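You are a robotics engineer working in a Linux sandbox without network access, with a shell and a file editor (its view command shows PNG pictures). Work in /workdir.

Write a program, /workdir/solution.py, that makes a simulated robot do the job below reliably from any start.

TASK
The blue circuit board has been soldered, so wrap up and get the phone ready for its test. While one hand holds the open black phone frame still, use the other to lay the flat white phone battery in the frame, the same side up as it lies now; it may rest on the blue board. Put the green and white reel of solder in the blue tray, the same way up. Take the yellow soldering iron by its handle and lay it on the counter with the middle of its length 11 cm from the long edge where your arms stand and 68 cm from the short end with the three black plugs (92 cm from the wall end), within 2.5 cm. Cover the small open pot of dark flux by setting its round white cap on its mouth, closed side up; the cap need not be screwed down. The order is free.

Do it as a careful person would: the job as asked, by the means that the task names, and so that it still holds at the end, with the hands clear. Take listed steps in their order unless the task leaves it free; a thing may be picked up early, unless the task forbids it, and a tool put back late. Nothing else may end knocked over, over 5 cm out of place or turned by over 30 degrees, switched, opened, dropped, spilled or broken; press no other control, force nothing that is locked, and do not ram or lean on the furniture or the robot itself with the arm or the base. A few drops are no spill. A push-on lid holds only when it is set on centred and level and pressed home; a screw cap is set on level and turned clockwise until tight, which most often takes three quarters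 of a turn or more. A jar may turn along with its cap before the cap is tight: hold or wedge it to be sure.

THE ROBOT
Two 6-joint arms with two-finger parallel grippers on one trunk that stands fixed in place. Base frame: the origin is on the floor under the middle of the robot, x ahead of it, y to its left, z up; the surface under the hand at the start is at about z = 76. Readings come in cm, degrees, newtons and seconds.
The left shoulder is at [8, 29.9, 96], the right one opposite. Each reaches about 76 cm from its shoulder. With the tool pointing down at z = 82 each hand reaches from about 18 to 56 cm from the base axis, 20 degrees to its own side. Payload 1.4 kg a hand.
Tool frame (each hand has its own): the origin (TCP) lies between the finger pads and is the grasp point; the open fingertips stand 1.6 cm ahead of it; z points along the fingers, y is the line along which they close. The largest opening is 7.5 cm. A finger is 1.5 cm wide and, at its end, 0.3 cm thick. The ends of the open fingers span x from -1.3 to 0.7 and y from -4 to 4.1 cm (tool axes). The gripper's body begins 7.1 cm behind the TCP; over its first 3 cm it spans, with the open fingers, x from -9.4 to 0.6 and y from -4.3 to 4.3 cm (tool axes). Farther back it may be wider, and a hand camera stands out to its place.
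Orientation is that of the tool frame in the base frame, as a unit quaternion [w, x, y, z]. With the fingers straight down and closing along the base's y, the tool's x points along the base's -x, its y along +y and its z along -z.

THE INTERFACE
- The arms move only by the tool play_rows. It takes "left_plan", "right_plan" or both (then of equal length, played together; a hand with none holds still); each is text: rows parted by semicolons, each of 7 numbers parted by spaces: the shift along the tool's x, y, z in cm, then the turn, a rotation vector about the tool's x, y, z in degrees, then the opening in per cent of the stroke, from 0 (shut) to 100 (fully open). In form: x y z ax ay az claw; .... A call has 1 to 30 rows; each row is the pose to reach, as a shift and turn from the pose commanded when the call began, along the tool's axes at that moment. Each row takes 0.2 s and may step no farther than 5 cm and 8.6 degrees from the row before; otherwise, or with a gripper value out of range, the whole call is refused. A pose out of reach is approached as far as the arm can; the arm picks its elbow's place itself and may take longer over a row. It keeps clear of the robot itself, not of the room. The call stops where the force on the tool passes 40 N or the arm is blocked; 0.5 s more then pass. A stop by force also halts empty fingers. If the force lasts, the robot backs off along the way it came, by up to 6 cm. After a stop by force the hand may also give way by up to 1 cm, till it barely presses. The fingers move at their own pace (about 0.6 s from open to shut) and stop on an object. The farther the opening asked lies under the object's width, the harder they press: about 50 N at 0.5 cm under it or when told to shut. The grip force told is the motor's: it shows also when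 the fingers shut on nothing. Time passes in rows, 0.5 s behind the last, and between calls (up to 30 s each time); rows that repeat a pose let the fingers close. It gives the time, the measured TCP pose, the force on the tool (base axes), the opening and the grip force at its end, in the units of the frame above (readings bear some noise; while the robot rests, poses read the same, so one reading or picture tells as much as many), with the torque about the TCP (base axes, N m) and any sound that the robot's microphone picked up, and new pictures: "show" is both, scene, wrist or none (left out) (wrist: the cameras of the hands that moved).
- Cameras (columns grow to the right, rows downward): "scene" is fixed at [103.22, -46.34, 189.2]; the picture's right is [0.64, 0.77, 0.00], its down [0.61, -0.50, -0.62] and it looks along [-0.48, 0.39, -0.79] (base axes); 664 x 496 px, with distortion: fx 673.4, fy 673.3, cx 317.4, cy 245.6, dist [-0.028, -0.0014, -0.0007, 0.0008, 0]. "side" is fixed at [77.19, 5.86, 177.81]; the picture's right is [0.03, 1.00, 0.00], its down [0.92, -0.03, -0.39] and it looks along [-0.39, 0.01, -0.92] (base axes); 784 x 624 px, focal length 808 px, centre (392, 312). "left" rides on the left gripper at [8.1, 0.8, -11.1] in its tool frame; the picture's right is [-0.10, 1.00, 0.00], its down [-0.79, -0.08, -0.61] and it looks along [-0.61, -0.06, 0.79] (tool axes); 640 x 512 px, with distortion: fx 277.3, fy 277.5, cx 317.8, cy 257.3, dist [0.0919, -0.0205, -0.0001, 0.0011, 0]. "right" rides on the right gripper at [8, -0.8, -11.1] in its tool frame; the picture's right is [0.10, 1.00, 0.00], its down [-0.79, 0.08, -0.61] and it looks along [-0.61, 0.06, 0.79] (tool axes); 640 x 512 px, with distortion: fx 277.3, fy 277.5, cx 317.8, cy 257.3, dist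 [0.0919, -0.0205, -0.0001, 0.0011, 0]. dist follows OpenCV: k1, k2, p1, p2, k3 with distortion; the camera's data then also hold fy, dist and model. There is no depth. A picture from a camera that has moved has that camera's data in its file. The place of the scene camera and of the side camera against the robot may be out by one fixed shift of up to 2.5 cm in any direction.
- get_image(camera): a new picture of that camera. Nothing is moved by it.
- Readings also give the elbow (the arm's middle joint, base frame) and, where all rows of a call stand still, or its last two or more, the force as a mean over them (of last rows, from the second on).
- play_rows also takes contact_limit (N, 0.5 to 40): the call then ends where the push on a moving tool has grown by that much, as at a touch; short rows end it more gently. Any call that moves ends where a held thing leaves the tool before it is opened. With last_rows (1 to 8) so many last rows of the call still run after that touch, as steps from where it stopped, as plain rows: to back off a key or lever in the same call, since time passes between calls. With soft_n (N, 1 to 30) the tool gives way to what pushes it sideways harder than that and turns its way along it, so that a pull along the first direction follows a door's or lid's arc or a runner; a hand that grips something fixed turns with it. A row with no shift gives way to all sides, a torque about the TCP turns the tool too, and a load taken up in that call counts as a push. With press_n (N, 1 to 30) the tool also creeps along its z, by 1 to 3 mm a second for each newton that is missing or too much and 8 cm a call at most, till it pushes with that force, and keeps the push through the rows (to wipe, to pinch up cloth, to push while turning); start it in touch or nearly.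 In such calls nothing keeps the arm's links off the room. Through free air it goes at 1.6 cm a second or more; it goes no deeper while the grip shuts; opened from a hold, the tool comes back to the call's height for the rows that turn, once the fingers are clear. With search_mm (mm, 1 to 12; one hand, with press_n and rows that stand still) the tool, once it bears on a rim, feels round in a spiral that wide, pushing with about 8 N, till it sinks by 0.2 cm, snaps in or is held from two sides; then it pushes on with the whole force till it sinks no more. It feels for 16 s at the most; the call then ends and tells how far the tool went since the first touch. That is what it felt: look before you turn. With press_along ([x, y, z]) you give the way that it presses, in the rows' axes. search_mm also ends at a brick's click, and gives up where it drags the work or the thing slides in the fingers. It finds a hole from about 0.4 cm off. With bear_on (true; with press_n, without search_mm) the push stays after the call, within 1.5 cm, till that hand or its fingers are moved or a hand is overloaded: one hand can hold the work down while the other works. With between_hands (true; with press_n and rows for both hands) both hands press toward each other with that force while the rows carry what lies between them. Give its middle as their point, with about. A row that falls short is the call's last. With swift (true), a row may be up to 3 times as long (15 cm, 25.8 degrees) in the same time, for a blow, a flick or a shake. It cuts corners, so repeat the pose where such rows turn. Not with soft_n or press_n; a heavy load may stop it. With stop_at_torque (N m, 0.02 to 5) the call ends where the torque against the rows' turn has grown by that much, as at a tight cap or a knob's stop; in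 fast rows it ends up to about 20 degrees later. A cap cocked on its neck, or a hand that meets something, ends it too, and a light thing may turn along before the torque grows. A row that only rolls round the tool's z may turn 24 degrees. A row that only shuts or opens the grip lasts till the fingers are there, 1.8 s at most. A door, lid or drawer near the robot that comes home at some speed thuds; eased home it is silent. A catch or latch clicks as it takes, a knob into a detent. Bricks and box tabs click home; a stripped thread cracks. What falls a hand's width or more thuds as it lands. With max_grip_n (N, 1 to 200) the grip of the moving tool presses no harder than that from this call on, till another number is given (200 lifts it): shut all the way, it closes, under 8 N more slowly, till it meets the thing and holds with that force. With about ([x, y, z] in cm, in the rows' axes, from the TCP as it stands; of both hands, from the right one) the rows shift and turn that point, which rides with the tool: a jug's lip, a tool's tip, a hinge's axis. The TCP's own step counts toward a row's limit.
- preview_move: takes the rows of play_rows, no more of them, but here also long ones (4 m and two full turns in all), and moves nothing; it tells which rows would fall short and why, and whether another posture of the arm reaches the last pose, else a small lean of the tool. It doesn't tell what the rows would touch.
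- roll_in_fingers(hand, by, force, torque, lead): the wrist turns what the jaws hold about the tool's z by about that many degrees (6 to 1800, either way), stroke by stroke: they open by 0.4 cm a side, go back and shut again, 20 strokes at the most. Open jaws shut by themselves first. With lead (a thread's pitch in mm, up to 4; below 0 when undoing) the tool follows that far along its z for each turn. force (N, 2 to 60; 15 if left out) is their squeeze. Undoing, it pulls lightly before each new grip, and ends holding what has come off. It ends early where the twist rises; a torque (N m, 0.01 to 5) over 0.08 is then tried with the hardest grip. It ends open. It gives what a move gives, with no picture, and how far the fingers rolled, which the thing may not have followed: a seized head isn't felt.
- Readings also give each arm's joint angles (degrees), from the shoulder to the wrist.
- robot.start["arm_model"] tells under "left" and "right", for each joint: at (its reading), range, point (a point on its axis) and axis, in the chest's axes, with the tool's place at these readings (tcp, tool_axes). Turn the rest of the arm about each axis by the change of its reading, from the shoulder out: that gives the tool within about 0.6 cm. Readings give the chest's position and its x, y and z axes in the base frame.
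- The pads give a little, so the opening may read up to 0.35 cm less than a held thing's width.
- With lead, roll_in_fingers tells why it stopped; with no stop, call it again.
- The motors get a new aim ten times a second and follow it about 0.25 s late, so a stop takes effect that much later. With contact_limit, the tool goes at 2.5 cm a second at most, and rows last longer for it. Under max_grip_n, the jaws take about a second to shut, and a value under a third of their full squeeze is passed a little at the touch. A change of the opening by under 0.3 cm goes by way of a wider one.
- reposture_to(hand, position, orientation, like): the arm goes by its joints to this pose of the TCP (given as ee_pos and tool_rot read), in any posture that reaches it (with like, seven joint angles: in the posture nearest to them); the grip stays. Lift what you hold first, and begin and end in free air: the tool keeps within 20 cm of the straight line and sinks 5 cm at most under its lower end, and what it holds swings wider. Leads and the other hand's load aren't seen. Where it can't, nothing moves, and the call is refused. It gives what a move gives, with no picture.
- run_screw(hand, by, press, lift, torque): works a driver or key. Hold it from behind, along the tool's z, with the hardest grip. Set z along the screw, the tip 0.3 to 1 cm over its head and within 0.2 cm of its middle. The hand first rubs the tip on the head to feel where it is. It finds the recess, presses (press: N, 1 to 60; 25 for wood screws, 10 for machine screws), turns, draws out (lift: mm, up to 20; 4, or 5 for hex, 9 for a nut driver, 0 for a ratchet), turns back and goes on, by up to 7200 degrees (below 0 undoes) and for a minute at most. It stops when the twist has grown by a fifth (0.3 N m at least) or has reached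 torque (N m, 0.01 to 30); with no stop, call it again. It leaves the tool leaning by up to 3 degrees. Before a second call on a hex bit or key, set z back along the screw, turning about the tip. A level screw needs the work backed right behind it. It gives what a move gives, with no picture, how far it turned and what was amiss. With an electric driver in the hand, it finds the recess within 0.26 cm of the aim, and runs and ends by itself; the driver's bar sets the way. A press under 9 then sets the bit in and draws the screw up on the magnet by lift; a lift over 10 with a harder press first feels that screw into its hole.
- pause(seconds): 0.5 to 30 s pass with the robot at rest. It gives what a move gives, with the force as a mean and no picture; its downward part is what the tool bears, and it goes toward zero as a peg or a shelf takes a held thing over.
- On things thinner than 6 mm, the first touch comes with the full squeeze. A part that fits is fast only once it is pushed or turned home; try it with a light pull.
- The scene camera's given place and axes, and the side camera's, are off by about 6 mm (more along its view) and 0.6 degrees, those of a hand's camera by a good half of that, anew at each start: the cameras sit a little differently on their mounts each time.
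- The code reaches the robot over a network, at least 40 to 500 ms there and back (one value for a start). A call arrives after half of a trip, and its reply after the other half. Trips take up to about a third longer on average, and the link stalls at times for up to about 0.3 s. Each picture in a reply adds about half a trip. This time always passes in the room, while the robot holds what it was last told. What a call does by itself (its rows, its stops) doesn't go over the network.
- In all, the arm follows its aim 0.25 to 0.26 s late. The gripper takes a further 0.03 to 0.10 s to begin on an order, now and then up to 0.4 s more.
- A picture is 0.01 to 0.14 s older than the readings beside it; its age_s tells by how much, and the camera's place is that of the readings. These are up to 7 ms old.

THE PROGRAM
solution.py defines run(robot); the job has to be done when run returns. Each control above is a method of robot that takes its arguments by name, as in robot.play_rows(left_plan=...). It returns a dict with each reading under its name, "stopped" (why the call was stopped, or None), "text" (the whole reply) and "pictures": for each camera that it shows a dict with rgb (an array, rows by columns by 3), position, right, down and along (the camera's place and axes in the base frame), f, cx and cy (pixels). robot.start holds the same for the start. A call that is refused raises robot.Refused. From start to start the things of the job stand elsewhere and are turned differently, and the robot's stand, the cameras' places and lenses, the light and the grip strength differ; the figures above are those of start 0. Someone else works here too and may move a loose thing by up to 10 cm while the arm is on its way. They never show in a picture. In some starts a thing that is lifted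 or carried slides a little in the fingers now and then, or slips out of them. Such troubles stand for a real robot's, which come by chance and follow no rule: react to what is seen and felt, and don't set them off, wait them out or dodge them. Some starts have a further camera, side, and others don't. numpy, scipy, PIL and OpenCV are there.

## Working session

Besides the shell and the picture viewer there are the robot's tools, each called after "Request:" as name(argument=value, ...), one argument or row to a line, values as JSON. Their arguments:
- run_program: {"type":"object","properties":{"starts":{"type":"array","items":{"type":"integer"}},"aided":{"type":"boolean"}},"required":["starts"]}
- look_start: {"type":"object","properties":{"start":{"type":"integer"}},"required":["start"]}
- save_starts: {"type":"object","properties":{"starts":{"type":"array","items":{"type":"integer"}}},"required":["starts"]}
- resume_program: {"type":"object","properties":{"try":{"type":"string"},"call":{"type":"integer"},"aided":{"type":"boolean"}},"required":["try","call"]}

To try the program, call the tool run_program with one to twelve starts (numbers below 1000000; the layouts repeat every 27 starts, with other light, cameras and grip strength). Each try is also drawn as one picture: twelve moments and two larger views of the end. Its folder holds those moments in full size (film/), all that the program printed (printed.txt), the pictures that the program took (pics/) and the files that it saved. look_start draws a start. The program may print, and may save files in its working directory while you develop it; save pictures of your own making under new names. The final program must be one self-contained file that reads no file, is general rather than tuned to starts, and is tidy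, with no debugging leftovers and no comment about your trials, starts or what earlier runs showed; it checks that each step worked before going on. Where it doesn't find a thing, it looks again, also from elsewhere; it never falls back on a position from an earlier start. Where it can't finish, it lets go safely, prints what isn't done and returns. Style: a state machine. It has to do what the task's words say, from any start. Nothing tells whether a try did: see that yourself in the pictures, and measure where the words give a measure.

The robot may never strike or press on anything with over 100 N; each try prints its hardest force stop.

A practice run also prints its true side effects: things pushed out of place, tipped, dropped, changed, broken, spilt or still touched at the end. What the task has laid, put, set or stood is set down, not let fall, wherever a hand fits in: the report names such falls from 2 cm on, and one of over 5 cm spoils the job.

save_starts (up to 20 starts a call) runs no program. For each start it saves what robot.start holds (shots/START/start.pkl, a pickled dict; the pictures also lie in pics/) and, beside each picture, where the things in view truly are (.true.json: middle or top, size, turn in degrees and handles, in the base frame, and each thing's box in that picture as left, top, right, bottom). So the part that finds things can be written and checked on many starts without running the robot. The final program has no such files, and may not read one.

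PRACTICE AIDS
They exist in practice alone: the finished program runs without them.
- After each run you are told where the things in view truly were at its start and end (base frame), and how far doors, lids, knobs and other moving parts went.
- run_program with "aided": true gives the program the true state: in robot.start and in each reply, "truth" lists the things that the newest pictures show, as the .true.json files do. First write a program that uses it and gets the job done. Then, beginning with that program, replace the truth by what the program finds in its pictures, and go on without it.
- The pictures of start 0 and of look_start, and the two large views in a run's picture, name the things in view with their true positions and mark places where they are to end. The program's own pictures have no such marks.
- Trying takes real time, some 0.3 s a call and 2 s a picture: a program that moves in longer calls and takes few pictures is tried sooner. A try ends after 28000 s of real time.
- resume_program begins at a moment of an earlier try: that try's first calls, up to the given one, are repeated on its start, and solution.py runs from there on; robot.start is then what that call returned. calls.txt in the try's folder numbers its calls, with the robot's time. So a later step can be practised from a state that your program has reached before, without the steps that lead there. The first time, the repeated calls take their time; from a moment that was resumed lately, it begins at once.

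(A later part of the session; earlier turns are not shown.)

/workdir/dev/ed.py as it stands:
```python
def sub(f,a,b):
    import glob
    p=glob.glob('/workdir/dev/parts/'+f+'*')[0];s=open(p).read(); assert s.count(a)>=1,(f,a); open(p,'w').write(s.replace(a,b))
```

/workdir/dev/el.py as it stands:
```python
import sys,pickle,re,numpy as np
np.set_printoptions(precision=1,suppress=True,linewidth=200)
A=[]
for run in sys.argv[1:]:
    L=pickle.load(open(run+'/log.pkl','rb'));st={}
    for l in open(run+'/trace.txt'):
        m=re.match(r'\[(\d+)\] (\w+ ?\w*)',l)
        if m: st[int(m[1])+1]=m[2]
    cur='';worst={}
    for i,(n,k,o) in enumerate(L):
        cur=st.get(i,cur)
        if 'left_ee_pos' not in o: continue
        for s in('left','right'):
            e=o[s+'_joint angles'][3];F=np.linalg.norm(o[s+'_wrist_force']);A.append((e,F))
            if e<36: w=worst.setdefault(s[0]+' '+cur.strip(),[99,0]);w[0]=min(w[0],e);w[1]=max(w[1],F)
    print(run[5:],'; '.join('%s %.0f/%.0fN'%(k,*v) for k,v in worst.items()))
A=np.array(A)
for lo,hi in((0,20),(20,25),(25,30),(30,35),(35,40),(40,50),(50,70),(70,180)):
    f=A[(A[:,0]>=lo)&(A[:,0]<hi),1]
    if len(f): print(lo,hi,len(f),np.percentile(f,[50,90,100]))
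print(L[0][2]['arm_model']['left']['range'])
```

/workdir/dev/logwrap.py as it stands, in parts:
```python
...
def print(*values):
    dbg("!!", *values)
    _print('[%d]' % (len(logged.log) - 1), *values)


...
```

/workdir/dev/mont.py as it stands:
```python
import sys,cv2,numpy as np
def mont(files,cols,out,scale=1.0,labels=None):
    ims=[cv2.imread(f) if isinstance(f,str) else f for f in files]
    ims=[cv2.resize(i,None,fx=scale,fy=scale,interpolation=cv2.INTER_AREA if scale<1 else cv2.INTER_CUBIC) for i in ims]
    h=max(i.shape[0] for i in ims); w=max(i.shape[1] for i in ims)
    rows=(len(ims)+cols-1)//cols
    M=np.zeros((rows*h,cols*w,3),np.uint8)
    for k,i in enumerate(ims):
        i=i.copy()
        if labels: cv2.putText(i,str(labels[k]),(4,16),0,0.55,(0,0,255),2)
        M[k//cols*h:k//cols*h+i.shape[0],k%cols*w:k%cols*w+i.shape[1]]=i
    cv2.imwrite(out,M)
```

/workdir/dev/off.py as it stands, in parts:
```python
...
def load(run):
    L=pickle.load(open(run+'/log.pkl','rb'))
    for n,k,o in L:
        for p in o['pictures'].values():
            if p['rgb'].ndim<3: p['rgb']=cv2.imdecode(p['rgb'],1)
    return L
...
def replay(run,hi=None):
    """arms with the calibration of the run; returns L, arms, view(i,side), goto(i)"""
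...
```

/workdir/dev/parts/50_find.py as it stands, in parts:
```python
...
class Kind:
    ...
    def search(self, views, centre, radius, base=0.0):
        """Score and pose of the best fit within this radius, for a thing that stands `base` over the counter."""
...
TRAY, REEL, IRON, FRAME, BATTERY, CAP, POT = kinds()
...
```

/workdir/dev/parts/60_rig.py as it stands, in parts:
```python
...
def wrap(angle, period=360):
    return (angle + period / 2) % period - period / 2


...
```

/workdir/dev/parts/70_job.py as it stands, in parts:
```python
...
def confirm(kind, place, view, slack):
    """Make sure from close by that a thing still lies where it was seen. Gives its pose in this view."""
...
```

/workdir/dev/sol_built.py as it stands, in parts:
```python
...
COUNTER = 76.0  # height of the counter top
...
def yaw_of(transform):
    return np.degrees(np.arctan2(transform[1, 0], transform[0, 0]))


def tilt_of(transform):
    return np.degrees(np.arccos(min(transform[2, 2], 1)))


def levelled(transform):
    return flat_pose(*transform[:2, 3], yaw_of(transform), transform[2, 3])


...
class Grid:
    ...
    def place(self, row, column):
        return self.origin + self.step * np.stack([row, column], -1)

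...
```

Request:
run_program(
  starts=[3,4,8,10,11,12,14,20],
  aided=true,
)

```text
start 3: the program ran to its end; ended at 440 s after 263 calls; force stops 0; side effects: none; picture: runs/014_start3/film.png
truly, at the start (base frame, cm): phone frame middle [54.5, 13.5, 76.3], turned -92.0 degrees; white phone battery middle [52.2, 26.9, 76.3], turned -153.0 degrees; solder reel middle [50.0, -31.0, 77.5], turned -39.0 degrees; blue parts tray top [50.5, -17.0, 76.3], turned -90.0 degrees; yellow soldering iron middle [63.3, 5.1, 77.1], turned 121.0 degrees; repair counter top [59.0, 18.0, 76.0], turned -90.0 degrees; white flux pot cap middle [49.8, 39.0, 76.5], turned -90.0 degrees; small flux pot middle [61.3, 30.6, 78.3], turned -13.0 degrees; blue parts tray middle [50.5, -17.0, 76.8], turned -90.0 degrees; blue circuit board middle [55.1, 14.9, 76.4], turned -94.0 degrees; yellow cord middle [51.9, 34.0, 76.7]; tiny port board middle [59.3, 16.3, 76.1], turned -90.0 degrees; metal shield plate middle [60.2, -12.5, 76.5], turned -128.0 degrees; black speaker module middle [63.5, 21.8, 76.2], turned -77.0 degrees; green precision screwdriver middle [58.0, 38.2, 76.6], turned -25.0 degrees; glass screen guard middle [61.7, -12.0, 76.1], turned -151.0 degrees
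truly, at the end (base frame, cm): phone frame middle [54.2, 13.3, 76.3], turned -91.0 degrees; white phone battery middle [54.5, 14.6, 76.7], turned 89.0 degrees; solder reel middle [50.9, -18.2, 77.9], turned -40.0 degrees; blue parts tray top [50.5, -17.0, 76.3], turned -90.0 degrees; yellow soldering iron middle [56.4, -4.0, 77.1], turned -175.0 degrees; repair counter top [59.0, 18.0, 76.0], turned -90.0 degrees; white flux pot cap middle [61.4, 30.3, 80.7], turned -97.0 degrees; small flux pot middle [61.4, 30.3, 78.3], turned -15.0 degrees; yellow cord middle [52.5, 34.6, 76.7]; green precision screwdriver middle [58.0, 38.2, 76.6], turned -25.0 degrees; burnt flux crumb middle [58.2, 28.2, 76.1], turned -90.0 degrees; blue parts tray middle [50.5, -17.0, 76.8], turned -90.0 degrees; cream cord middle [56.6, 47.5, 77.4]; black usb plug middle [50.9, 54.2, 76.3], turned 116.0 degrees; long black lead middle [60.5, 42.5, 76.8]; blue circuit board middle [55.1, 14.7, 76.4], turned -94.0 degrees
truly, parts that move: warmer key slides from 0 (shut) to 2 (open) mm: -0 at the start, -0 to -0 on the way, -0 at the end

start 4: the program ran to its end; ended at 456 s after 277 calls; force stops 0; side effects: none; picture: runs/014_start4/film.png
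truly, at the start (base frame, cm): phone frame middle [54.5, 18.5, 76.3], turned -92.0 degrees; white phone battery middle [50.1, 31.8, 76.3], turned -9.0 degrees; solder reel middle [52.3, -34.1, 77.5], turned -119.0 degrees; blue parts tray top [50.5, -12.0, 76.3], turned -90.0 degrees; yellow soldering iron middle [63.3, 10.1, 77.1], turned 121.0 degrees; repair counter top [59.0, 23.0, 76.0], turned -90.0 degrees; white flux pot cap middle [49.8, 44.0, 76.5], turned -90.0 degrees; small flux pot middle [60.5, 33.5, 78.3], turned -1.0 degrees; blue parts tray middle [50.5, -12.0, 76.8], turned -90.0 degrees; warmer key middle [68.7, -30.2, 81.6], slid to -0.0 (shut 0.0, open 0.2); steel pry rod middle [65.8, -20.5, 76.3], turned -108.0 degrees; metal shield plate middle [60.2, -7.5, 76.5], turned -128.0 degrees; blue bench cloth middle [55.8, -56.2, 76.1], its own corners [[47.4, -48.4, 76.1], [48.1, -64.1, 76.2], [63.8, -63.8, 76.1], [63.1, -48.1, 76.2]], 100% lying open; screen warmer middle [71.2, -39.5, 79.3], turned -90.0 degrees; glass screen guard middle [61.7, -7.0, 76.1], turned -151.0 degrees; black back cover middle [62.4, -7.1, 76.3], turned -128.0 degrees
truly, at the end (base frame, cm): phone frame middle [54.3, 18.4, 76.3], turned -92.0 degrees; white phone battery middle [54.4, 19.8, 76.7], turned -92.0 degrees; solder reel middle [49.8, -11.1, 77.9], turned -118.0 degrees; blue parts tray top [50.5, -12.0, 76.3], turned -90.0 degrees; yellow soldering iron middle [56.1, 1.1, 77.1], turned -173.0 degrees; repair counter top [59.0, 23.0, 76.0], turned -90.0 degrees; white flux pot cap middle [60.5, 33.5, 80.7], turned -84.0 degrees; small flux pot middle [60.5, 33.5, 78.3], turned -2.0 degrees; yellow cord middle [52.4, 39.7, 76.7]; burnt flux crumb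 middle [58.2, 33.2, 76.1], turned -90.0 degrees; blue circuit board middle [54.8, 19.8, 76.4], turned -94.0 degrees; green precision screwdriver middle [58.0, 43.2, 76.6], turned -25.0 degrees; tiny port board middle [59.3, 21.4, 76.1], turned -90.0 degrees; cream cord middle [56.6, 52.5, 77.4]; blue parts tray middle [50.5, -12.0, 76.8], turned -90.0 degrees; long black lead middle [60.5, 47.5, 76.8]
truly, parts that move: warmer key slides from 0 (shut) to 2 (open) mm: -0 at the start, -0 to -0 on the way, -0 at the end; top steel drawer slides from 0 (shut) to 465 (open) mm: 0 at the start, 0 to 0 on the way, 0 at the end
[120] approach: the battery is no longer where it was

start 8: the program ran to its end; ended at 356 s after 235 calls; force stops 0; side effects: none; picture: runs/014_start8/film.png
truly, at the start (base frame, cm): phone frame middle [54.5, 18.5, 76.3], turned -92.0 degrees; white phone battery middle [49.9, 31.1, 76.5], turned 7.0 degrees; solder reel middle [56.8, -39.0, 77.5], turned 167.0 degrees; blue parts tray top [50.5, -12.0, 76.3], turned -90.0 degrees; yellow soldering iron middle [63.3, 10.1, 77.1], turned 121.0 degrees; repair counter top [59.0, 23.0, 76.0], turned -90.0 degrees; white flux pot cap middle [49.8, 44.0, 76.5], turned -90.0 degrees; small flux pot middle [61.0, 35.2, 78.3], turned 84.0 degrees; blue parts tray middle [50.5, -12.0, 76.8], turned -90.0 degrees; yellow cord middle [51.9, 39.0, 76.7]; blue circuit board middle [55.1, 19.9, 76.4], turned -94.0 degrees; tiny port board middle [59.3, 21.3, 76.1], turned -90.0 degrees; green precision screwdriver middle [58.0, 43.2, 76.6], turned -25.0 degrees; metal shield plate middle [60.2, -7.5, 76.5], turned -128.0 degrees; black speaker module middle [63.5,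 26.8, 76.2], turned -77.0 degrees; glass screen guard middle [61.7, -7.0, 76.1], turned -151.0 degrees
truly, at the end (base frame, cm): phone frame middle [54.5, 18.5, 76.3], turned -92.0 degrees; white phone battery middle [49.9, 31.1, 76.5], turned 7.0 degrees; solder reel middle [51.3, -10.4, 77.9], turned 172.0 degrees; blue parts tray top [50.5, -12.0, 76.3], turned -90.0 degrees; yellow soldering iron middle [56.4, 1.3, 77.1], turned -168.0 degrees; repair counter top [59.0, 23.0, 76.0], turned -90.0 degrees; white flux pot cap middle [61.0, 34.9, 80.7], turned -75.0 degrees; small flux pot middle [61.0, 34.9, 78.3], turned 85.0 degrees; yellow cord middle [52.6, 39.9, 76.7]; blue circuit board middle [55.1, 19.9, 76.4], turned -94.0 degrees; green precision screwdriver middle [58.0, 43.2, 76.6], turned -25.0 degrees; tiny port board middle [59.3, 21.3, 76.1], turned -90.0 degrees; blue parts tray middle [50.5, -12.0, 76.8], turned -90.0 degrees; cream cord middle [56.6, 52.5, 77.4]; long black lead middle [60.5, 47.5, 76.8]; black speaker module middle [63.5, 26.8, 76.2], turned -77.0 degrees
truly, parts that move: warmer key slides from 0 (shut) to 2 (open) mm: -0 at the start, -0 to -0 on the way, -0 at the end; top steel drawer slides from 0 (shut) to 465 (open) mm: 0 at the start, 0 to 0 on the way, 0 at the end
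[125] approach: the battery is no longer where it was
[140] approach: the battery is no longer where it was
[155] approach: the battery is no longer where it was
[235] Not done: lay the battery in the phone frame while the other hand holds it

start 10: the program ran to its end; ended at 446 s after 283 calls; force stops 0; side effects: none; picture: runs/014_start10/film.png
truly, at the start (base frame, cm): phone frame middle [54.5, 13.5, 76.3], turned -92.0 degrees; white phone battery middle [50.2, 27.2, 76.5], turned 53.0 degrees; solder reel middle [58.3, -43.2, 77.5], turned -157.0 degrees; blue parts tray top [50.5, -17.0, 76.3], turned -90.0 degrees; yellow soldering iron middle [63.3, 5.1, 77.1], turned 121.0 degrees; repair counter top [59.0, 18.0, 76.0], turned -90.0 degrees; white flux pot cap middle [49.8, 39.0, 76.5], turned -90.0 degrees; small flux pot middle [63.6, 28.8, 78.3], turned 115.0 degrees; blue parts tray middle [50.5, -17.0, 76.8], turned -90.0 degrees; blue circuit board middle [55.1, 14.9, 76.4], turned -94.0 degrees; yellow cord middle [51.9, 34.0, 76.7]; tiny port board middle [59.3, 16.4, 76.1], turned -90.0 degrees; metal shield plate middle [60.2, -12.5, 76.5], turned -128.0 degrees; black speaker module middle [63.5, 21.8, 76.2], turned -77.0 degrees; green precision screwdriver middle [58.0, 38.2, 76.6], turned -25.0 degrees; glass screen guard middle [61.7, -12.0, 76.1], turned -151.0 degrees
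truly, at the end (base frame, cm): phone frame middle [54.4, 13.4, 76.3], turned -92.0 degrees; white phone battery middle [54.4, 14.9, 76.7], turned -93.0 degrees; solder reel middle [50.5, -15.5, 77.9], turned -156.0 degrees; blue parts tray top [50.5, -17.0, 76.3], turned -90.0 degrees; yellow soldering iron middle [56.4, -4.1, 77.1], turned -174.0 degrees; repair counter top [59.0, 18.0, 76.0], turned -90.0 degrees; white flux pot cap middle [63.5, 28.6, 80.7], turned -88.0 degrees; small flux pot middle [63.5, 28.6, 78.3], turned 115.0 degrees; yellow cord middle [52.4, 34.6, 76.7]; green precision screwdriver middle [58.0, 38.2, 76.6], turned -25.0 degrees; blue parts tray middle [50.5, -17.0, 76.8], turned -90.0 degrees; burnt flux crumb middle [58.2, 28.2, 76.1], turned -90.0 degrees; cream cord middle [56.6, 47.5, 77.4]; black usb plug middle [50.9, 54.2, 76.3], turned 116.0 degrees; long black lead middle [60.5, 42.5, 76.8]; grey adapter middle [61.8, 46.6, 78.8], turned -106.0 degrees
truly, parts that move: warmer key slides from 0 (shut) to 2 (open) mm: -0 at the start, -0 to -0 on the way, -0 at the end; top steel drawer slides from 0 (shut) to 465 (open) mm: 0 at the start, 0 to 0 on the way, 0 at the end

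start 11: the program ran to its end; ended at 412 s after 267 calls; force stops 0; side effects: none; picture: runs/014_start11/film.png
truly, at the start (base frame, cm): phone frame middle [54.5, 13.5, 76.3], turned -92.0 degrees; white phone battery middle [52.1, 28.0, 76.3], turned -166.0 degrees; solder reel middle [59.9, -42.1, 77.5], turned 33.0 degrees; blue parts tray top [50.5, -17.0, 76.3], turned -90.0 degrees; yellow soldering iron middle [63.3, 5.1, 77.1], turned 121.0 degrees; repair counter top [59.0, 18.0, 76.0], turned -90.0 degrees; white flux pot cap middle [49.8, 39.0, 76.5], turned -90.0 degrees; small flux pot middle [61.6, 28.2, 78.3], turned 33.0 degrees; yellow cord middle [51.9, 34.0, 76.7]; blue circuit board middle [55.1, 14.9, 76.4], turned -94.0 degrees; blue parts tray middle [50.5, -17.0, 76.8], turned -90.0 degrees; tiny port board middle [59.3, 16.3, 76.1], turned -90.0 degrees; green precision screwdriver middle [58.0, 38.2, 76.6], turned -25.0 degrees; black speaker module middle [63.5, 21.8, 76.2], turned -77.0 degrees; metal shield plate middle [60.2, -12.5, 76.5], turned -128.0 degrees; green charging board middle [65.2, 23.7, 76.1], turned -58.0 degrees
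truly, at the end (base frame, cm): phone frame middle [54.3, 13.4, 76.3], turned -90.0 degrees; white phone battery middle [53.9, 14.3, 76.7], turned 88.0 degrees; solder reel middle [51.8, -17.6, 77.9], turned 34.0 degrees; blue parts tray top [50.5, -17.0, 76.3], turned -90.0 degrees; yellow soldering iron middle [56.0, -3.0, 77.1], turned -175.0 degrees; repair counter top [59.0, 18.0, 76.0], turned -90.0 degrees; white flux pot cap middle [61.6, 27.8, 80.7], turned -47.0 degrees; small flux pot middle [61.6, 27.8, 78.3], turned 36.0 degrees; yellow cord middle [52.5, 34.7, 76.7]; blue parts tray middle [50.5, -17.0, 76.8], turned -90.0 degrees; green precision screwdriver middle [58.0, 38.2, 76.6], turned -25.0 degrees; burnt flux crumb middle [58.2, 28.2, 76.1], turned -90.0 degrees; cream cord middle [56.6, 47.5, 77.4]; black usb plug middle [50.9, 54.2, 76.3], turned 116.0 degrees; long black lead middle [60.5, 42.5, 76.8]; grey adapter middle [61.8, 46.6, 78.8], turned -106.0 degrees
truly, parts that move: warmer key slides from 0 (shut) to 2 (open) mm: -0 at the start, -0 to -0 on the way, -0 at the end; top steel drawer slides from 0 (shut) to 465 (open) mm: 0 at the start, 0 to 0 on the way, 0 at the end

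start 12: the program ran to its end; ended at 416 s after 265 calls; force stops 1, the hardest at 40 N; side effects: none; picture: runs/014_start12/film.png
truly, at the start (base frame, cm): phone frame middle [54.5, 13.5, 76.3], turned -92.0 degrees; white phone battery middle [51.2, 28.0, 76.3], turned 29.0 degrees; solder reel middle [51.1, -34.5, 77.5], turned -146.0 degrees; blue parts tray top [50.5, -17.0, 76.3], turned -90.0 degrees; yellow soldering iron middle [63.3, 5.1, 77.1], turned 121.0 degrees; repair counter top [59.0, 18.0, 76.0], turned -90.0 degrees; white flux pot cap middle [49.8, 39.0, 76.5], turned -90.0 degrees; small flux pot middle [62.2, 29.6, 78.3], turned 43.0 degrees; blue parts tray middle [50.5, -17.0, 76.8], turned -90.0 degrees; blue circuit board middle [55.1, 14.9, 76.4], turned -94.0 degrees; yellow cord middle [51.9, 33.9, 76.7]; tiny port board middle [59.3, 16.3, 76.1], turned -90.0 degrees; metal shield plate middle [60.2, -12.5, 76.5], turned -128.0 degrees; green precision screwdriver middle [58.0, 38.2, 76.6], turned -25.0 degrees; black speaker module middle [63.5, 21.8, 76.2], turned -77.0 degrees; glass screen guard middle [61.7, -12.0, 76.1], turned -151.0 degrees
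truly, at the end (base frame, cm): phone frame middle [54.3, 13.3, 76.3], turned -91.0 degrees; white phone battery middle [54.5, 14.6, 76.7], turned -92.0 degrees; solder reel middle [50.5, -15.7, 77.9], turned -145.0 degrees; blue parts tray top [50.5, -17.0, 76.3], turned -90.0 degrees; yellow soldering iron middle [56.0, -3.3, 77.1], turned -176.0 degrees; repair counter top [59.0, 18.0, 76.0], turned -90.0 degrees; white flux pot cap middle [62.2, 29.1, 80.7], turned -76.0 degrees; small flux pot middle [62.2, 29.1, 78.3], turned 43.0 degrees; yellow cord middle [52.5, 34.6, 76.7]; green precision screwdriver middle [58.0, 38.2, 76.6], turned -25.0 degrees; burnt flux crumb middle [58.2, 28.2, 76.1], turned -90.0 degrees; blue parts tray middle [50.5, -17.0, 76.8], turned -90.0 degrees; cream cord middle [56.6, 47.5, 77.4]; long black lead middle [60.5, 42.5, 76.8]; black usb plug middle [50.9, 54.2, 76.3], turned 116.0 degrees; grey adapter middle [61.8, 46.6, 78.8], turned -106.0 degrees
truly, parts that move: warmer key slides from 0 (shut) to 2 (open) mm: -0 at the start, -0 to -0 on the way, -0 at the end
[53] set_down: a move was stopped: stopped in row 1 (left hand): the force on the tool passed its limit at 40 N (the readings are from after the stop); the commanded pose is now the measured one

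start 14: the program ran to its end; ended at 378 s after 262 calls; force stops 0; side effects: none; picture: runs/014_start14/film.png
truly, at the start (base frame, cm): phone frame middle [54.5, 13.5, 76.3], turned -92.0 degrees; white phone battery middle [51.5, 27.8, 76.3], turned 100.0 degrees; solder reel middle [60.0, -42.7, 77.5], turned -84.0 degrees; blue parts tray top [53.2, -24.7, 76.3], turned -175.0 degrees; yellow soldering iron middle [63.3, 5.1, 77.1], turned 121.0 degrees; repair counter top [59.0, 18.0, 76.0], turned -90.0 degrees; white flux pot cap middle [49.8, 39.0, 76.5], turned -90.0 degrees; small flux pot middle [62.2, 31.5, 78.3], turned -24.0 degrees; blue circuit board middle [55.1, 14.9, 76.4], turned -94.0 degrees; yellow cord middle [51.9, 34.0, 76.7]; tiny port board middle [59.3, 16.3, 76.1], turned -90.0 degrees; blue parts tray middle [53.2, -24.7, 76.8], turned -175.0 degrees; black speaker module middle [63.5, 21.8, 76.2], turned -77.0 degrees; metal shield plate middle [60.2, -12.5, 76.5], turned -128.0 degrees; green precision screwdriver middle [58.0, 38.2, 76.6], turned -25.0 degrees; glass screen guard middle [61.7, -12.0, 76.1], turned -151.0 degrees
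truly, at the end (base frame, cm): phone frame middle [54.2, 13.1, 76.3], turned -92.0 degrees; white phone battery middle [54.4, 14.6, 76.7], turned 87.0 degrees; solder reel middle [52.4, -24.7, 77.9], turned -84.0 degrees; blue parts tray top [53.2, -24.7, 76.3], turned -175.0 degrees; yellow soldering iron middle [55.9, -3.8, 77.1], turned -176.0 degrees; repair counter top [59.0, 18.0, 76.0], turned -90.0 degrees; white flux pot cap middle [62.4, 31.0, 80.7], turned -70.0 degrees; small flux pot middle [62.4, 31.0, 78.3], turned -24.0 degrees; yellow cord middle [52.4, 34.6, 76.7]; blue parts tray middle [53.2, -24.7, 76.8], turned -175.0 degrees; green precision screwdriver middle [58.0, 38.2, 76.6], turned -25.0 degrees; burnt flux crumb middle [58.2, 28.2, 76.1], turned -90.0 degrees; cream cord middle [56.6, 47.5, 77.4]; long black lead middle [60.5, 42.5, 76.8]; black usb plug middle [50.9, 54.2, 76.3], turned 116.0 degrees; grey adapter middle [61.8, 46.6, 78.8], turned -106.0 degrees
truly, parts that move: warmer key slides from 0 (shut) to 2 (open) mm: -0 at the start, -0 to -0 on the way, -0 at the end; top steel drawer slides from 0 (shut) to 465 (open) mm: 0 at the start, 0 to 0 on the way, 0 at the end

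start 20: the program ran to its end; ended at 396 s after 256 calls; force stops 0; side effects: none; picture: runs/014_start20/film.png
truly, at the start (base frame, cm): phone frame middle [54.5, 13.5, 76.3], turned -92.0 degrees; white phone battery middle [51.5, 25.2, 76.3], turned -43.0 degrees; solder reel middle [49.0, -40.0, 77.5], turned -6.0 degrees; blue parts tray top [49.5, -19.7, 76.3], turned -91.0 degrees; yellow soldering iron middle [63.3, 5.1, 77.1], turned 121.0 degrees; repair counter top [59.0, 18.0, 76.0], turned -90.0 degrees; white flux pot cap middle [49.8, 39.0, 76.5], turned -90.0 degrees; small flux pot middle [61.1, 30.3, 78.3], turned 139.0 degrees; blue parts tray middle [49.5, -19.7, 76.8], turned -91.0 degrees; blue circuit board middle [55.1, 14.9, 76.4], turned -94.0 degrees; yellow cord middle [51.9, 34.0, 76.7]; tiny port board middle [59.3, 16.3, 76.1], turned -90.0 degrees; metal shield plate middle [60.2, -12.5, 76.5], turned -128.0 degrees; green precision screwdriver middle [58.0, 38.2, 76.6], turned -25.0 degrees; black speaker module middle [63.5, 21.8, 76.2], turned -77.0 degrees; glass screen guard middle [61.7, -12.0, 76.1], turned -151.0 degrees
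truly, at the end (base frame, cm): phone frame middle [54.4, 13.3, 76.3], turned -92.0 degrees; white phone battery middle [54.6, 15.0, 76.7], turned -92.0 degrees; solder reel middle [49.9, -20.6, 77.9], turned -5.0 degrees; blue parts tray top [49.5, -19.7, 76.3], turned -91.0 degrees; yellow soldering iron middle [56.1, -4.6, 77.1], turned -170.0 degrees; repair counter top [59.0, 18.0, 76.0], turned -90.0 degrees; white flux pot cap middle [61.1, 30.1, 80.7], turned -66.0 degrees; small flux pot middle [61.1, 30.1, 78.3], turned 140.0 degrees; yellow cord middle [52.5, 34.7, 76.7]; blue parts tray middle [49.5, -19.7, 76.8], turned -91.0 degrees; green precision screwdriver middle [58.0, 38.2, 76.6], turned -25.0 degrees; burnt flux crumb middle [58.2, 28.2, 76.1], turned -90.0 degrees; cream cord middle [56.6, 47.5, 77.4]; black usb plug middle [50.9, 54.2, 76.3], turned 116.0 degrees; long black lead middle [60.5, 42.5, 76.8]; blue circuit board middle [54.9, 14.7, 76.4], turned -94.0 degrees
truly, parts that move: warmer key slides from 0 (shut) to 2 (open) mm: -0 at the start, -0 to -0 on the way, -0 at the end
```

```bash
cd /workdir; grep -v "lower\|rise\|errors" runs/014_start8/trace.txt | sed -n '/locate battery/,/locate cap/p' | head -34| cut -c1-150; echo; grep -v "lower\|rise\|errors" runs/014_start4/trace.txt | sed -n '/locate battery/,/grasp battery/p' | head -20| cut -c1-150; echo; sed -n '/carry iron/,/locate reel/p' runs/014_start12/trace.txt | head -40 | cut -c1-150; cat dev/rd.py; cat dev/pics.py
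```

```text
[114] locate battery
[118]    find frame 0.38 [54.76 19.29 75.9 ] 89.16
[122]    find battery 0.41 [49.74 31.78 76.42] 7.73
[122] approach battery
[122]    plan 0.71 heading 7.59 -90.84 lean 22.60 roll [ 1.51 -0.01] width 4.50 offset 0.00 goal [54.78 20.89 76.4 ] -90.84
[125]    confirm battery 0.24 [-0.55 -1.08] 89.25
[125] !! approach: the battery is no longer where it was
[125] recover battery
[128] choose battery
[129] locate battery
[133]    find frame 0.38 [54.81 19.32 75.87] 89.12
[137]    find battery 0.40 [49.71 31.77 76.43] 7.58
[137] approach battery
[137]    plan 0.67 heading 7.46 -90.88 lean 22.55 roll [ 1.28 -0.  ] width 4.50 offset 0.00 goal [54.84 20.92 76.37] -90.88
[140]    confirm battery 0.21 [-0.6  -1.05] 89.37
[140] !! approach: the battery is no longer where it was
[140] recover battery
[143] choose battery
[144] locate battery
[148]    find frame 0.34 [54.8  19.3  75.87] 89.04
[152]    find battery 0.43 [49.78 31.77 76.37] 7.53
[152] approach battery
[152]    plan 0.88 heading 7.39 -90.96 lean 22.82 roll [ 1.45 -0.  ] width 4.50 offset 0.00 goal [54.83 20.9  76.37] -90.96
[155]    confirm battery 0.22 [-0.6 -1. ] 89.65
[155] !! approach: the battery is no longer where it was
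[155] recover battery
[160] choose battery
[161] locate battery
[165]    find frame 0.31 [54.82 19.31 75.9 ] 88.96
[169]    find battery 0.37 [49.69 31.74 76.51] 7.71
[169] choose battery
[170] locate cap

[109] locate battery
[113]    find frame 0.37 [54.28 18.96 75.95] 88.70
[117]    find battery 0.34 [49.62 32.16 76.29] 170.89
[117] approach battery
[117]    plan 0.54 heading -9.11 -91.30 lean 28.00 roll [ 0.   -0.01] width 4.50 offset 0.00 goal [54.32 20.56 76.45] 88.70
[120]    confirm battery 0.15 [-1.17 -0.74] 89.74
[120] !! approach: the battery is no longer where it was
[120] recover battery
[125] choose battery
[126] locate battery
[130]    find frame 0.37 [54.38 18.97 75.93] 88.82
[134]    find battery 0.41 [49.64 32.19 76.2 ] 170.93
[134] approach battery
[134]    plan 0.55 heading -9.07 -91.18 lean 28.00 roll [ 0.   -0.01] width 4.50 offset 0.00 goal [54.41 20.57 76.43] 88.82
[137]    confirm battery 0.17 [-0.1  -0.01] 0.27
[137] grasp battery
[204] locate battery
[208]    find frame 0.30 [54.12 18.94 75.88] 88.15
[208]    find battery 0.63 [54.15 20.32 76.53] 88.92
[208] choose battery

[39] carry iron
[41] set_down iron
[42]       lower [ 0.27 -0.16  3.6 ] lag 0.00 ang 0.87
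[43]       lower [ 0.02 -0.07  2.97] lag 0.00 ang 0.37
[44]       lower [-0.01 -0.01  1.87] lag 0.00 ang 0.31
[45]       lower [ 0.3  -0.14  1.03] lag 0.00 ang 1.02
[46]       lower [ 0.26 -0.17  0.98] lag 0.25 ang 1.03
[47]       lower [ 0.33 -0.11  0.92] lag 0.49 ang 1.11
[48]       lower [ 0.31 -0.14  0.88] lag 0.75 ang 1.16
[49]       lower [ 0.2  -0.14  0.9 ] lag 1.07 ang 0.83
[50]       lower [ 0.17 -0.19  0.91] lag 1.38 ang 0.84
[51]       lower [ 0.16 -0.19  0.88] lag 1.65 ang 0.41
[51]    height 0.88
[53] !! set_down: a move was stopped: stopped in row 1 (left hand): the force on the tool passed its limit at 40 N (the readings are from after the st
[53] recover iron
[54]       rise [ 0.02 -0.04  0.09]
[55]       rise [-0.27  0.26  0.09]
[56]       rise [-0.04 -0.03  0.96]
[57]       rise [-0.05  0.01  7.82]
[57] choose iron
[58] locate iron
[62]    find iron 0.89 [54.22 -3.97 76.  ] -177.09
[62] choose iron
[63] locate reel
# usage: rd.py run lo hi  -> readings per call
import sys,pickle,numpy as np
np.set_printoptions(precision=2,suppress=True,linewidth=220)
L=pickle.load(open(sys.argv[1]+'/log.pkl','rb'))
for i in range(int(sys.argv[2]),int(sys.argv[3])+1):
    n,k,o=L[i]
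    if 'left_ee_pos' not in o: continue
    print(i,'t%.1f'%o['time'],' '.join(s[0].upper()+' '+str(np.array(o[s+'_ee_pos']))+' F'+str(np.round(o[s+'_wrist_force']))+' g%.2f'%o[s+'_finger_gap'] for s in('left','right')),'|',' '.join(s[0]+':'+k[s+'_plan'].split(';')[-1] for s in('left','right') if s+'_plan' in k))
    if len(sys.argv)>4: print('     ',o['text'][:int(sys.argv[4])].replace('\n',' '))
# usage: pics.py run [call indices...]  -> lists picture calls, or makes a montage dev/m.png
import sys; sys.path.insert(0,'/workdir/dev')
from off import *
L=load(sys.argv[1])
if len(sys.argv)==2:
    print(' '.join('%d%s'%(i,''.join(c[0] for c in o['pictures'])) for i,(n,k,o) in enumerate(L) if o['pictures']))
else:
    ims=[];lab=[]
    for a in sys.argv[2:]:
        i=int(a.rstrip('lrs'))
        for c,p in L[i][2]['pictures'].items():
            if a[-1].isdigit() or a[-1]==c[0]: ims.append(p['rgb'][...,::-1]);lab.append('%d %s'%(i,c))
    cols=min(len(ims),2 if len(ims)<=4 else 3 if len(ims)<=9 else 4)
    mont(ims,cols,'/workdir/dev/m.png',{1:1.5,2:1,3:0.75,4:0.6}[cols],lab)
```

```bash
cd /workdir; python3 dev/rd.py runs/014_start12 44 55; python3 dev/pics.py runs/014_start8 120 122 125 140
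```

```text
44 t103.0 L [54.54 -5.27 80.71] F[-2.  1.  1.] g2.09 R [ 37.18 -33.7   97.11] F[ 3. -0.  1.] g7.50 | l:0.647 0.078 0.757 0.182 0.004 0.124 0.000
45 t104.0 L [54.85 -5.4  79.9 ] F[ 6. -6.  1.] g2.09 R [ 37.18 -33.7   97.11] F[ 3. -0.  0.] g7.50 | l:0.423 0.030 0.513 0.164 -0.060 0.060 0.000
46 t104.9 L [54.81 -5.43 79.85] F[ 2. -1.  2.] g2.09 R [ 37.18 -33.7   97.11] F[3. 0. 1.] g7.50 | l:0.321 0.123 0.126 -0.157 0.494 0.329 0.000
47 t105.8 L [54.88 -5.37 79.79] F[ 1. -1.  2.] g2.09 R [ 37.18 -33.7   97.11] F[2. 0. 1.] g7.50 | l:0.300 0.136 0.143 -0.245 0.488 0.289 0.000
48 t106.7 L [54.86 -5.4  79.75] F[-2.  3.  2.] g2.09 R [ 37.18 -33.7   97.11] F[ 3. -0.  1.] g7.50 | l:0.338 0.107 0.113 -0.163 0.558 0.329 0.000
49 t107.5 L [54.7  -5.4  79.74] F[-4.  2.  3.] g2.09 R [ 37.18 -33.7   97.11] F[ 3. -1. -0.] g7.50 | l:0.326 0.123 0.122 -0.251 0.577 0.295 0.000
50 t108.4 L [54.79 -5.28 79.75] F[-0.  1.  3.] g2.09 R [ 37.18 -33.7   97.11] F[ 3. -0.  1.] g7.50 | l:0.274 0.113 0.165 -0.129 0.435 0.205 0.000
51 t109.3 L [54.84 -5.22 79.71] F[-9.  8.  3.] g2.09 R [ 37.18 -33.7   97.11] F[ 2. -1.  1.] g7.50 | l:0.255 0.139 0.180 -0.184 0.428 0.179 0.000
52 t110.8 L [54.84 -5.21 79.93] F[-2.  2.  0.] g3.27 R [ 37.17 -33.7   97.11] F[2. 0. 1.] g7.50 | l: 0.000 0.000 0.000 0.000 0.000 0.000 43.867
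53 t112.0 L [54.46 -5.03 78.83] F[ 1. -2.  0.] g3.29 R [ 37.18 -33.68  97.1 ] F[-0.  0.  0.] g7.50 | l:-0.394 -0.021 -0.455 0.000 0.000 -0.001 43.867
54 t112.8 L [54.45 -5.04 78.91] F[ 2. -2. -2.] g3.30 R [ 37.18 -33.69  97.1 ] F[2. 0. 0.] g7.50 | l:-0.393 -0.018 -0.452 -0.000 -0.001 0.002 43.867
55 t113.8 L [54.16 -4.74 78.88] F[-7.  6. -1.] g3.30 R [ 37.18 -33.68  97.1 ] F[-0. -0.  1.] g7.50 | l:-0.383 0.020 -0.459 -0.061 0.061 0.051 43.867
```

View /workdir/dev/m.png

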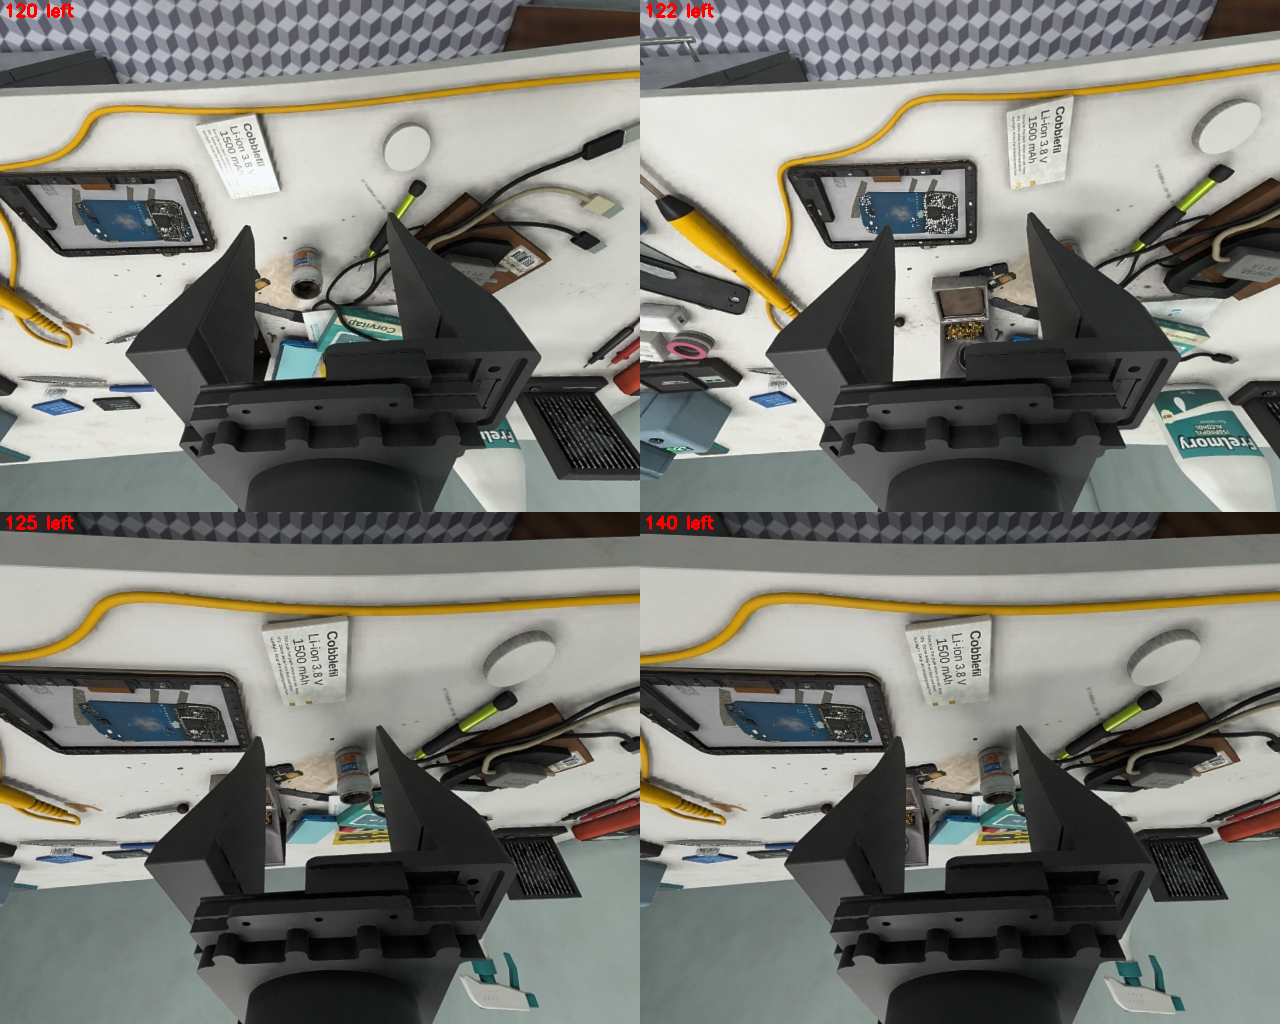

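```bash
cd /workdir; cat > /tmp/q.py <<'E'
import sys; sys.path.insert(0,'dev')
from off import *
import pickle
L=pickle.load(open('runs/014_start12/log.pkl','rb'))
for i in range(40,58):
    n,k,o=L[i]
    m=re.search(r'hand out of reach.*?\((.*)\)',o['text'])
    print(i,o['left_ee_pos'],o['left_joint angles'],o['left_wrist_force'],o['left_wrist_torque'],m and m.group(1))
print(L[53][2]['text'])
E
python3 /tmp/q.py; grep plan runs/014_start*/trace.txt | grep "width 2.00" | cut -c1-170; python3 dev/el.py runs/014_start* | cut -c1-200
```

```text
40 [55.19, -5.01, 83.28] [40.6, 62.2, 0.0, 49.6, 35.9, 119.0, 43.0] [-2.0, 1.6, -0.6] [0.05, 0.06, -0.06] None
41 [55.17, -5.04, 83.27] [40.6, 62.2, 0.0, 49.6, 35.9, 119.0, 43.1] [-2.4, 3.3, -0.5] [-0.02, 0.04, -0.05] None
42 [54.77, -5.36, 82.45] [41.0, 63.9, 0.0, 47.6, 37.8, 119.0, 44.4] [2.7, -2.6, 1.2] [0.03, 0.08, -0.05] None
43 [54.56, -5.31, 81.82] [41.1, 64.3, 0.0, 48.0, 37.5, 119.0, 44.4] [1.2, -0.4, 1.7] [0.03, 0.1, -0.03] None
44 [54.54, -5.27, 80.71] [41.1, 65.1, 0.0, 49.0, 35.9, 119.0, 44.4] [-1.5, 1.3, 1.3] [0.03, 0.06, 0.0] None
45 [54.85, -5.4, 79.9] [41.1, 65.3, 0.0, 50.9, 32.4, 119.1, 44.1] [6.2, -6.5, 1.3] [-0.06, -0.01, -0.01] None
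46 [54.81, -5.43, 79.85] [41.1, 65.4, 0.0, 51.0, 32.4, 119.1, 44.1] [1.9, -1.2, 1.7] [-0.03, -0.09, 0.04] None
47 [54.88, -5.37, 79.79] [41.1, 65.4, 0.0, 51.2, 32.1, 119.2, 44.1] [1.4, -1.2, 1.7] [-0.02, -0.11, 0.0] None
48 [54.86, -5.4, 79.75] [41.1, 65.4, 0.0, 51.2, 32.0, 119.2, 44.1] [-2.4, 3.0, 1.7] [-0.05, -0.18, 0.04] None
49 [54.7, -5.4, 79.74] [41.2, 65.4, 0.0, 51.1, 32.5, 119.1, 44.1] [-3.5, 1.7, 3.1] [0.05, -0.16, -0.09] None
50 [54.79, -5.28, 79.75] [41.0, 65.4, 0.0, 51.1, 32.5, 119.1, 44.1] [-0.5, 0.6, 2.9] [0.01, -0.21, 0.04] None
51 [54.84, -5.22, 79.71] [40.9, 66.0, 0.0, 49.7, 33.8, 119.0, 43.9] [-9.1, 8.2, 2.8] [0.07, -0.29, 0.05] None
52 [54.84, -5.21, 79.93] [41.0, 65.9, 0.0, 49.5, 34.1, 119.4, 43.9] [-1.9, 1.7, 0.3] [0.01, -0.05, 0.01] row 1: the arm can't take that pose from this posture; short by 0.0 cm and 4.0 degrees
53 [54.46, -5.03, 78.83] [41.2, 65.3, 0.0, 53.3, 30.8, 119.6, 44.0] [1.1, -1.6, 0.4] [-0.07, 0.03, -0.04] None
54 [54.45, -5.04, 78.91] [41.2, 65.2, 0.0, 53.3, 30.9, 119.6, 44.0] [2.4, -2.3, -1.5] [0.0, -0.05, -0.03] None
55 [54.16, -4.74, 78.88] [41.2, 65.1, 0.0, 53.1, 32.2, 119.6, 44.0] [-7.1, 6.3, -0.9] [-0.05, -0.05, 0.01] None
56 [54.44, -4.93, 79.76] [41.1, 64.8, 0.0, 51.9, 33.2, 119.6, 44.0] [-1.1, 1.8, -2.4] [-0.04, -0.07, -0.01] None
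57 [54.36, -4.81, 86.62] [41.1, 60.8, 0.0, 44.1, 44.8, 119.5, 43.9] [0.9, -0.4, -2.6] [-0.02, -0.02, -0.04] None
time: 112.0
left_ee_pos: [54.46, -5.03, 78.83]
left_tool_rot: [0.354, -0.091, 0.931, 0.009]
left_wrist_force: [1.1, -1.6, 0.4]
left_wrist_torque: [-0.07, 0.03, -0.04]
left_finger_gap: 3.29
left_grasp_force: 0.0
left_joint angles: [41.2, 65.3, 0.0, 53.3, 30.8, 119.6, 44.0]
left_elbow: [25.59, 12.84, 107.09]
right_ee_pos: [37.18, -33.68, 97.1]
right_tool_rot: [-0.003, 0.007, 1.0, -0.004]
right_wrist_force: [-0.1, 0.0, 0.0]
right_wrist_torque: [-0.03, -0.01, 0.0]
right_finger_gap: 7.5
right_grasp_force: 0.0
right_joint angles: [-5.8, 19.1, 0.0, 84.2, 76.9, 90.6, -4.9]
right_elbow: [16.57, -30.96, 121.05]
left joints allow a turn about the tool's z of: [160.0, -70.0]
chest position: [-0.01, -0.01, 96.01]
chest axes: [[1.0, 0.0, 0.0001], [0.0, 1.0, 0.0], [-0.0001, 0.0, 1.0]]
stops so far: 1, the hardest at 40 N
stopped in row 1 (left hand): the force on the tool passed its limit at 40 N (the readings are from after the stop); the commanded pose is now the measured one
runs/014_start10/trace.txt:[23]    plan 3.08 heading -54.31 5.07 lean 38.00 roll [ 6.3  -1.67] width 2.00 offset 0.00 goal [56.31 -4.71 76.01] -179.85
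runs/014_start11/trace.txt:[23]    plan 6.53 heading -50.77 10.11 lean 38.00 roll [ 12.54 -11.1 ] width 2.00 offset 0.00 goal [57.71 -4.6  76.1 ] -179.85
runs/014_start12/trace.txt:[23]    plan 1.89 heading -59.25 10.15 lean 38.00 roll [0. 0.] width 2.00 offset 0.00 goal [54.31 -4.06 76.  ] -169.85
runs/014_start14/trace.txt:[23]    plan 2.61 heading -54.31 5.22 lean 38.00 roll [ 6.3  -1.67] width 2.00 offset -1.00 goal [55.32 -3.96 76.01] -179.70
runs/014_start20/trace.txt:[23]    plan 2.93 heading -53.80 14.24 lean 38.00 roll [ 6.3  -9.64] width 2.00 offset -1.00 goal [56.2  -4.03 76.04] -170.75
runs/014_start3/trace.txt:[23]    plan 2.86 heading -54.31 6.12 lean 38.00 roll [ 6.3  -1.67] width 2.00 offset -0.00 goal [56.79 -3.56 76.01] -178.80
runs/014_start4/trace.txt:[23]    plan 1.73 heading -59.25 10.45 lean 38.00 roll [0. 0.] width 2.00 offset -1.00 goal [55.69  1.04 76.  ] -169.55
runs/014_start8/trace.txt:[23]    plan 1.85 heading -54.13 15.33 lean 35.00 roll [ 6.55 -1.43] width 2.00 offset -1.00 goal [56.41  1.59 76.01] -169.25
014_start10 l set_down iron 32/10N
014_start11 l set_down battery 33/11N
014_start12 
014_start14 
014_start20 l approach iron 31/15N
014_start3 
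014_start4 l approach iron 33/16N
014_start8 
30 35 14 [ 7.6 13.7 16.4]
35 40 16 [ 5.4 13.9 16.9]
40 50 328 [ 4.6 10.7 16.7]
50 70 1218 [ 5.6 10.8 15.4]
70 180 2656 [ 2.6  5.4 12.2]
[[-148.0, 173.0], [-88.0, 118.0], [0.0, 0.0], [2.0, 175.0], [-88.0, 88.0], [2.0, 178.0], [-118.0, 118.0]]
```

```bash
cd /workdir; cat > /tmp/e.py <<'E'
import sys; sys.path.insert(0,'dev')
from ed import sub
sub('50','''            scores = scores * (np.hypot(grid.x - x, grid.y - y) > self.body.half[1])
''','''            unlike = np.abs(wrap(yaws - yaws[index], self.period or 360)) > 45
            scores = scores * ((np.hypot(grid.x - x, grid.y - y) > self.body.half[1]) | unlike[:, None, None])
''')
sub('50','''    def search(self, views, centre, radius, base=0.0):
        """Score and pose of the best fit within this radius, for a thing that stands `base` over the counter."""''',
'''    def search(self, views, centre, radius, base=0.0, yaw=0.0, swing=180):
        """Score and pose of the best fit within this radius and swing, for a thing that stands `base` over the counter."""''')
sub('50','''        yaws = np.arange(0, self.period, yaw_step) if self.period else [0]
''','''        swing = min(swing, self.period / 2)
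        yaws = yaw + np.arange(-swing, swing + 1e-6, yaw_step)
''')
sub('50','''allowed, 1 if self.period else 4):''','''allowed, 4 if self.rim else 1):''')
sub('70','''    score, seen = kind.search([view], place[:2, 3], slack + 1.5, place[2, 3] - COUNTER)
''','''    score, seen = kind.search([view], place[:2, 3], slack + 1.5, place[2, 3] - COUNTER, yaw_of(place), 20)
''')
E
python3 /tmp/e.py
cat > dev/rg.py <<'E'
# usage: rg.py kindname runs... -> redo the finds of locate and the confirms of approach offline
import sys; sys.path.insert(0,'/workdir/dev')
from off import *
K={k.name:k for k in(TRAY,REEL,IRON,FRAME,BATTERY,CAP,POT)}
TN={'tray':'blue parts tray','reel':'solder reel','iron':'yellow soldering iron','frame':'phone frame','battery':'white phone battery','cap':'white flux pot cap','pot':'small flux pot'}
want=sys.argv[1].split(',')
for run in sys.argv[2:]:
    L,arms,view,goto=replay(run);state='';last={}
    pics=[i for i,(n,k,o) in enumerate(L) if o['pictures'] and i]
    final=[i for i in pics if i+1 not in pics]
    for l in open(run+'/trace.txt'):
        m=re.match(r'\[(\d+)\] (\w+)',l)
        if m: state=m[2]
        m=re.match(r'\[(\d+)\]\s+find (\w+) ([\d.]+) \[(.*?)\] (\S+)',l)
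        if m and m[2] in want and state=='locate':
            i=int(m[1]);k=K[m[2]];p=np.array(m[4].split(),float)
            V=[view(j) for j in [j for j in final if j<=i][-2:]]
            t=time.time();s,P=k.search(V,p[:2]+(3,-2),13);last[k]=P
            print(run[5:],i,'find',k.name,m[3],'-> %.2f'%s,P[:3,3]-p,'%.1f'%wrap(yaw_of(P)-float(m[5]),k.period or 1e-3),'tilt %.1f'%tilt_of(P),'%.1fs'%(time.time()-t))
        m=re.match(r'\[(\d+)\]\s+confirm (\w+) ([\d.]+) \[(.*?)\] (\S+)',l)
        if m and m[2] in want and K[m[2]] in last:
            i=int(m[1]);k=K[m[2]];P=last[k];P=P if tilt_of(P)>5 else levelled(P)
            S.dbg=lambda *v: print('      ',i,state,m[3],m[4],'->',*[np.round(x,2) if not isinstance(x,str) else x for x in v])
            try: confirm(k,P,view(i),{'frame':2,'iron':3.5,'reel':1,'cap':.6}.get(k.name,.8))
            except Trouble as e: print('       !!',e)
E
python3 dev/rg.py battery runs/014_start{8,4,10,11}
```

```text
014_start8 122 find battery 0.41 -> 0.40 [ 0. -0.  0.] 0.0 tilt 5.6 6.5s
       125 approach 0.24 -0.55 -1.08 ->    confirm battery 0.2 [-0.08 -0.1 ] 1.02
014_start8 137 find battery 0.40 -> 0.41 [ 0. -0. -0.] 0.0 tilt 5.6 6.6s
       140 approach 0.21 -0.6  -1.05 ->    confirm battery 0.22 [ 0.18 -0.  ] 0.17
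014_start8 152 find battery 0.43 -> 0.43 [ 0. -0.  0.] -0.0 tilt 5.4 7.1s
       155 approach 0.22 -0.6 -1.  ->    confirm battery 0.25 [0.17 0.03] 0.18
014_start8 169 find battery 0.37 -> 0.37 [ 0.  0. -0.] -0.0 tilt 5.7 7.0s
014_start4 117 find battery 0.34 -> 0.35 [ 0.   -0.    0.01] -0.1 tilt 2.5 5.5s
       120 approach 0.15 -1.17 -0.74 ->    confirm battery 0.15 [-0.15  0.01] 0.29
014_start4 134 find battery 0.41 -> 0.40 [-0. -0. -0.] -0.0 tilt 2.3 5.7s
       137 approach 0.17 -0.1  -0.01 ->    confirm battery 0.17 [-0.1  -0.01] 0.28
014_start4 208 find battery 0.63 -> 0.63 [-0.  0. -0.] -0.0 tilt 0.9 6.8s
014_start4 275 find battery 0.54 -> 0.54 [ 0.  0. -0.] 0.0 tilt 1.1 7.7s
014_start10 119 find battery 0.46 -> 0.46 [ 0.  0. -0.] -0.0 tilt 6.7 5.9s
       122 approach 0.32 0.06 0.15 ->    confirm battery 0.31 [0.06 0.14] 0.61
014_start10 192 find battery 0.39 -> 0.39 [-0.   -0.01 -0.  ] 0.0 tilt 0.5 5.2s
014_start10 281 find battery 0.55 -> 0.50 [ 0.05  0.02 -0.08] -0.1 tilt 1.7 5.4s
014_start11 125 find battery 0.49 -> 0.49 [ 0. -0. -0.] 0.0 tilt 2.1 5.4s
       128 approach 0.15  0.05 -0.04 ->    confirm battery 0.15 [ 0.05 -0.04] 0.1
014_start11 199 find battery 0.61 -> 0.62 [-0.  0.  0.] 0.0 tilt 1.3 3.6s
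014_start11 265 find battery 0.68 -> 0.68 [-0.  0. -0.] -0.0 tilt 1.2 4.0s
```

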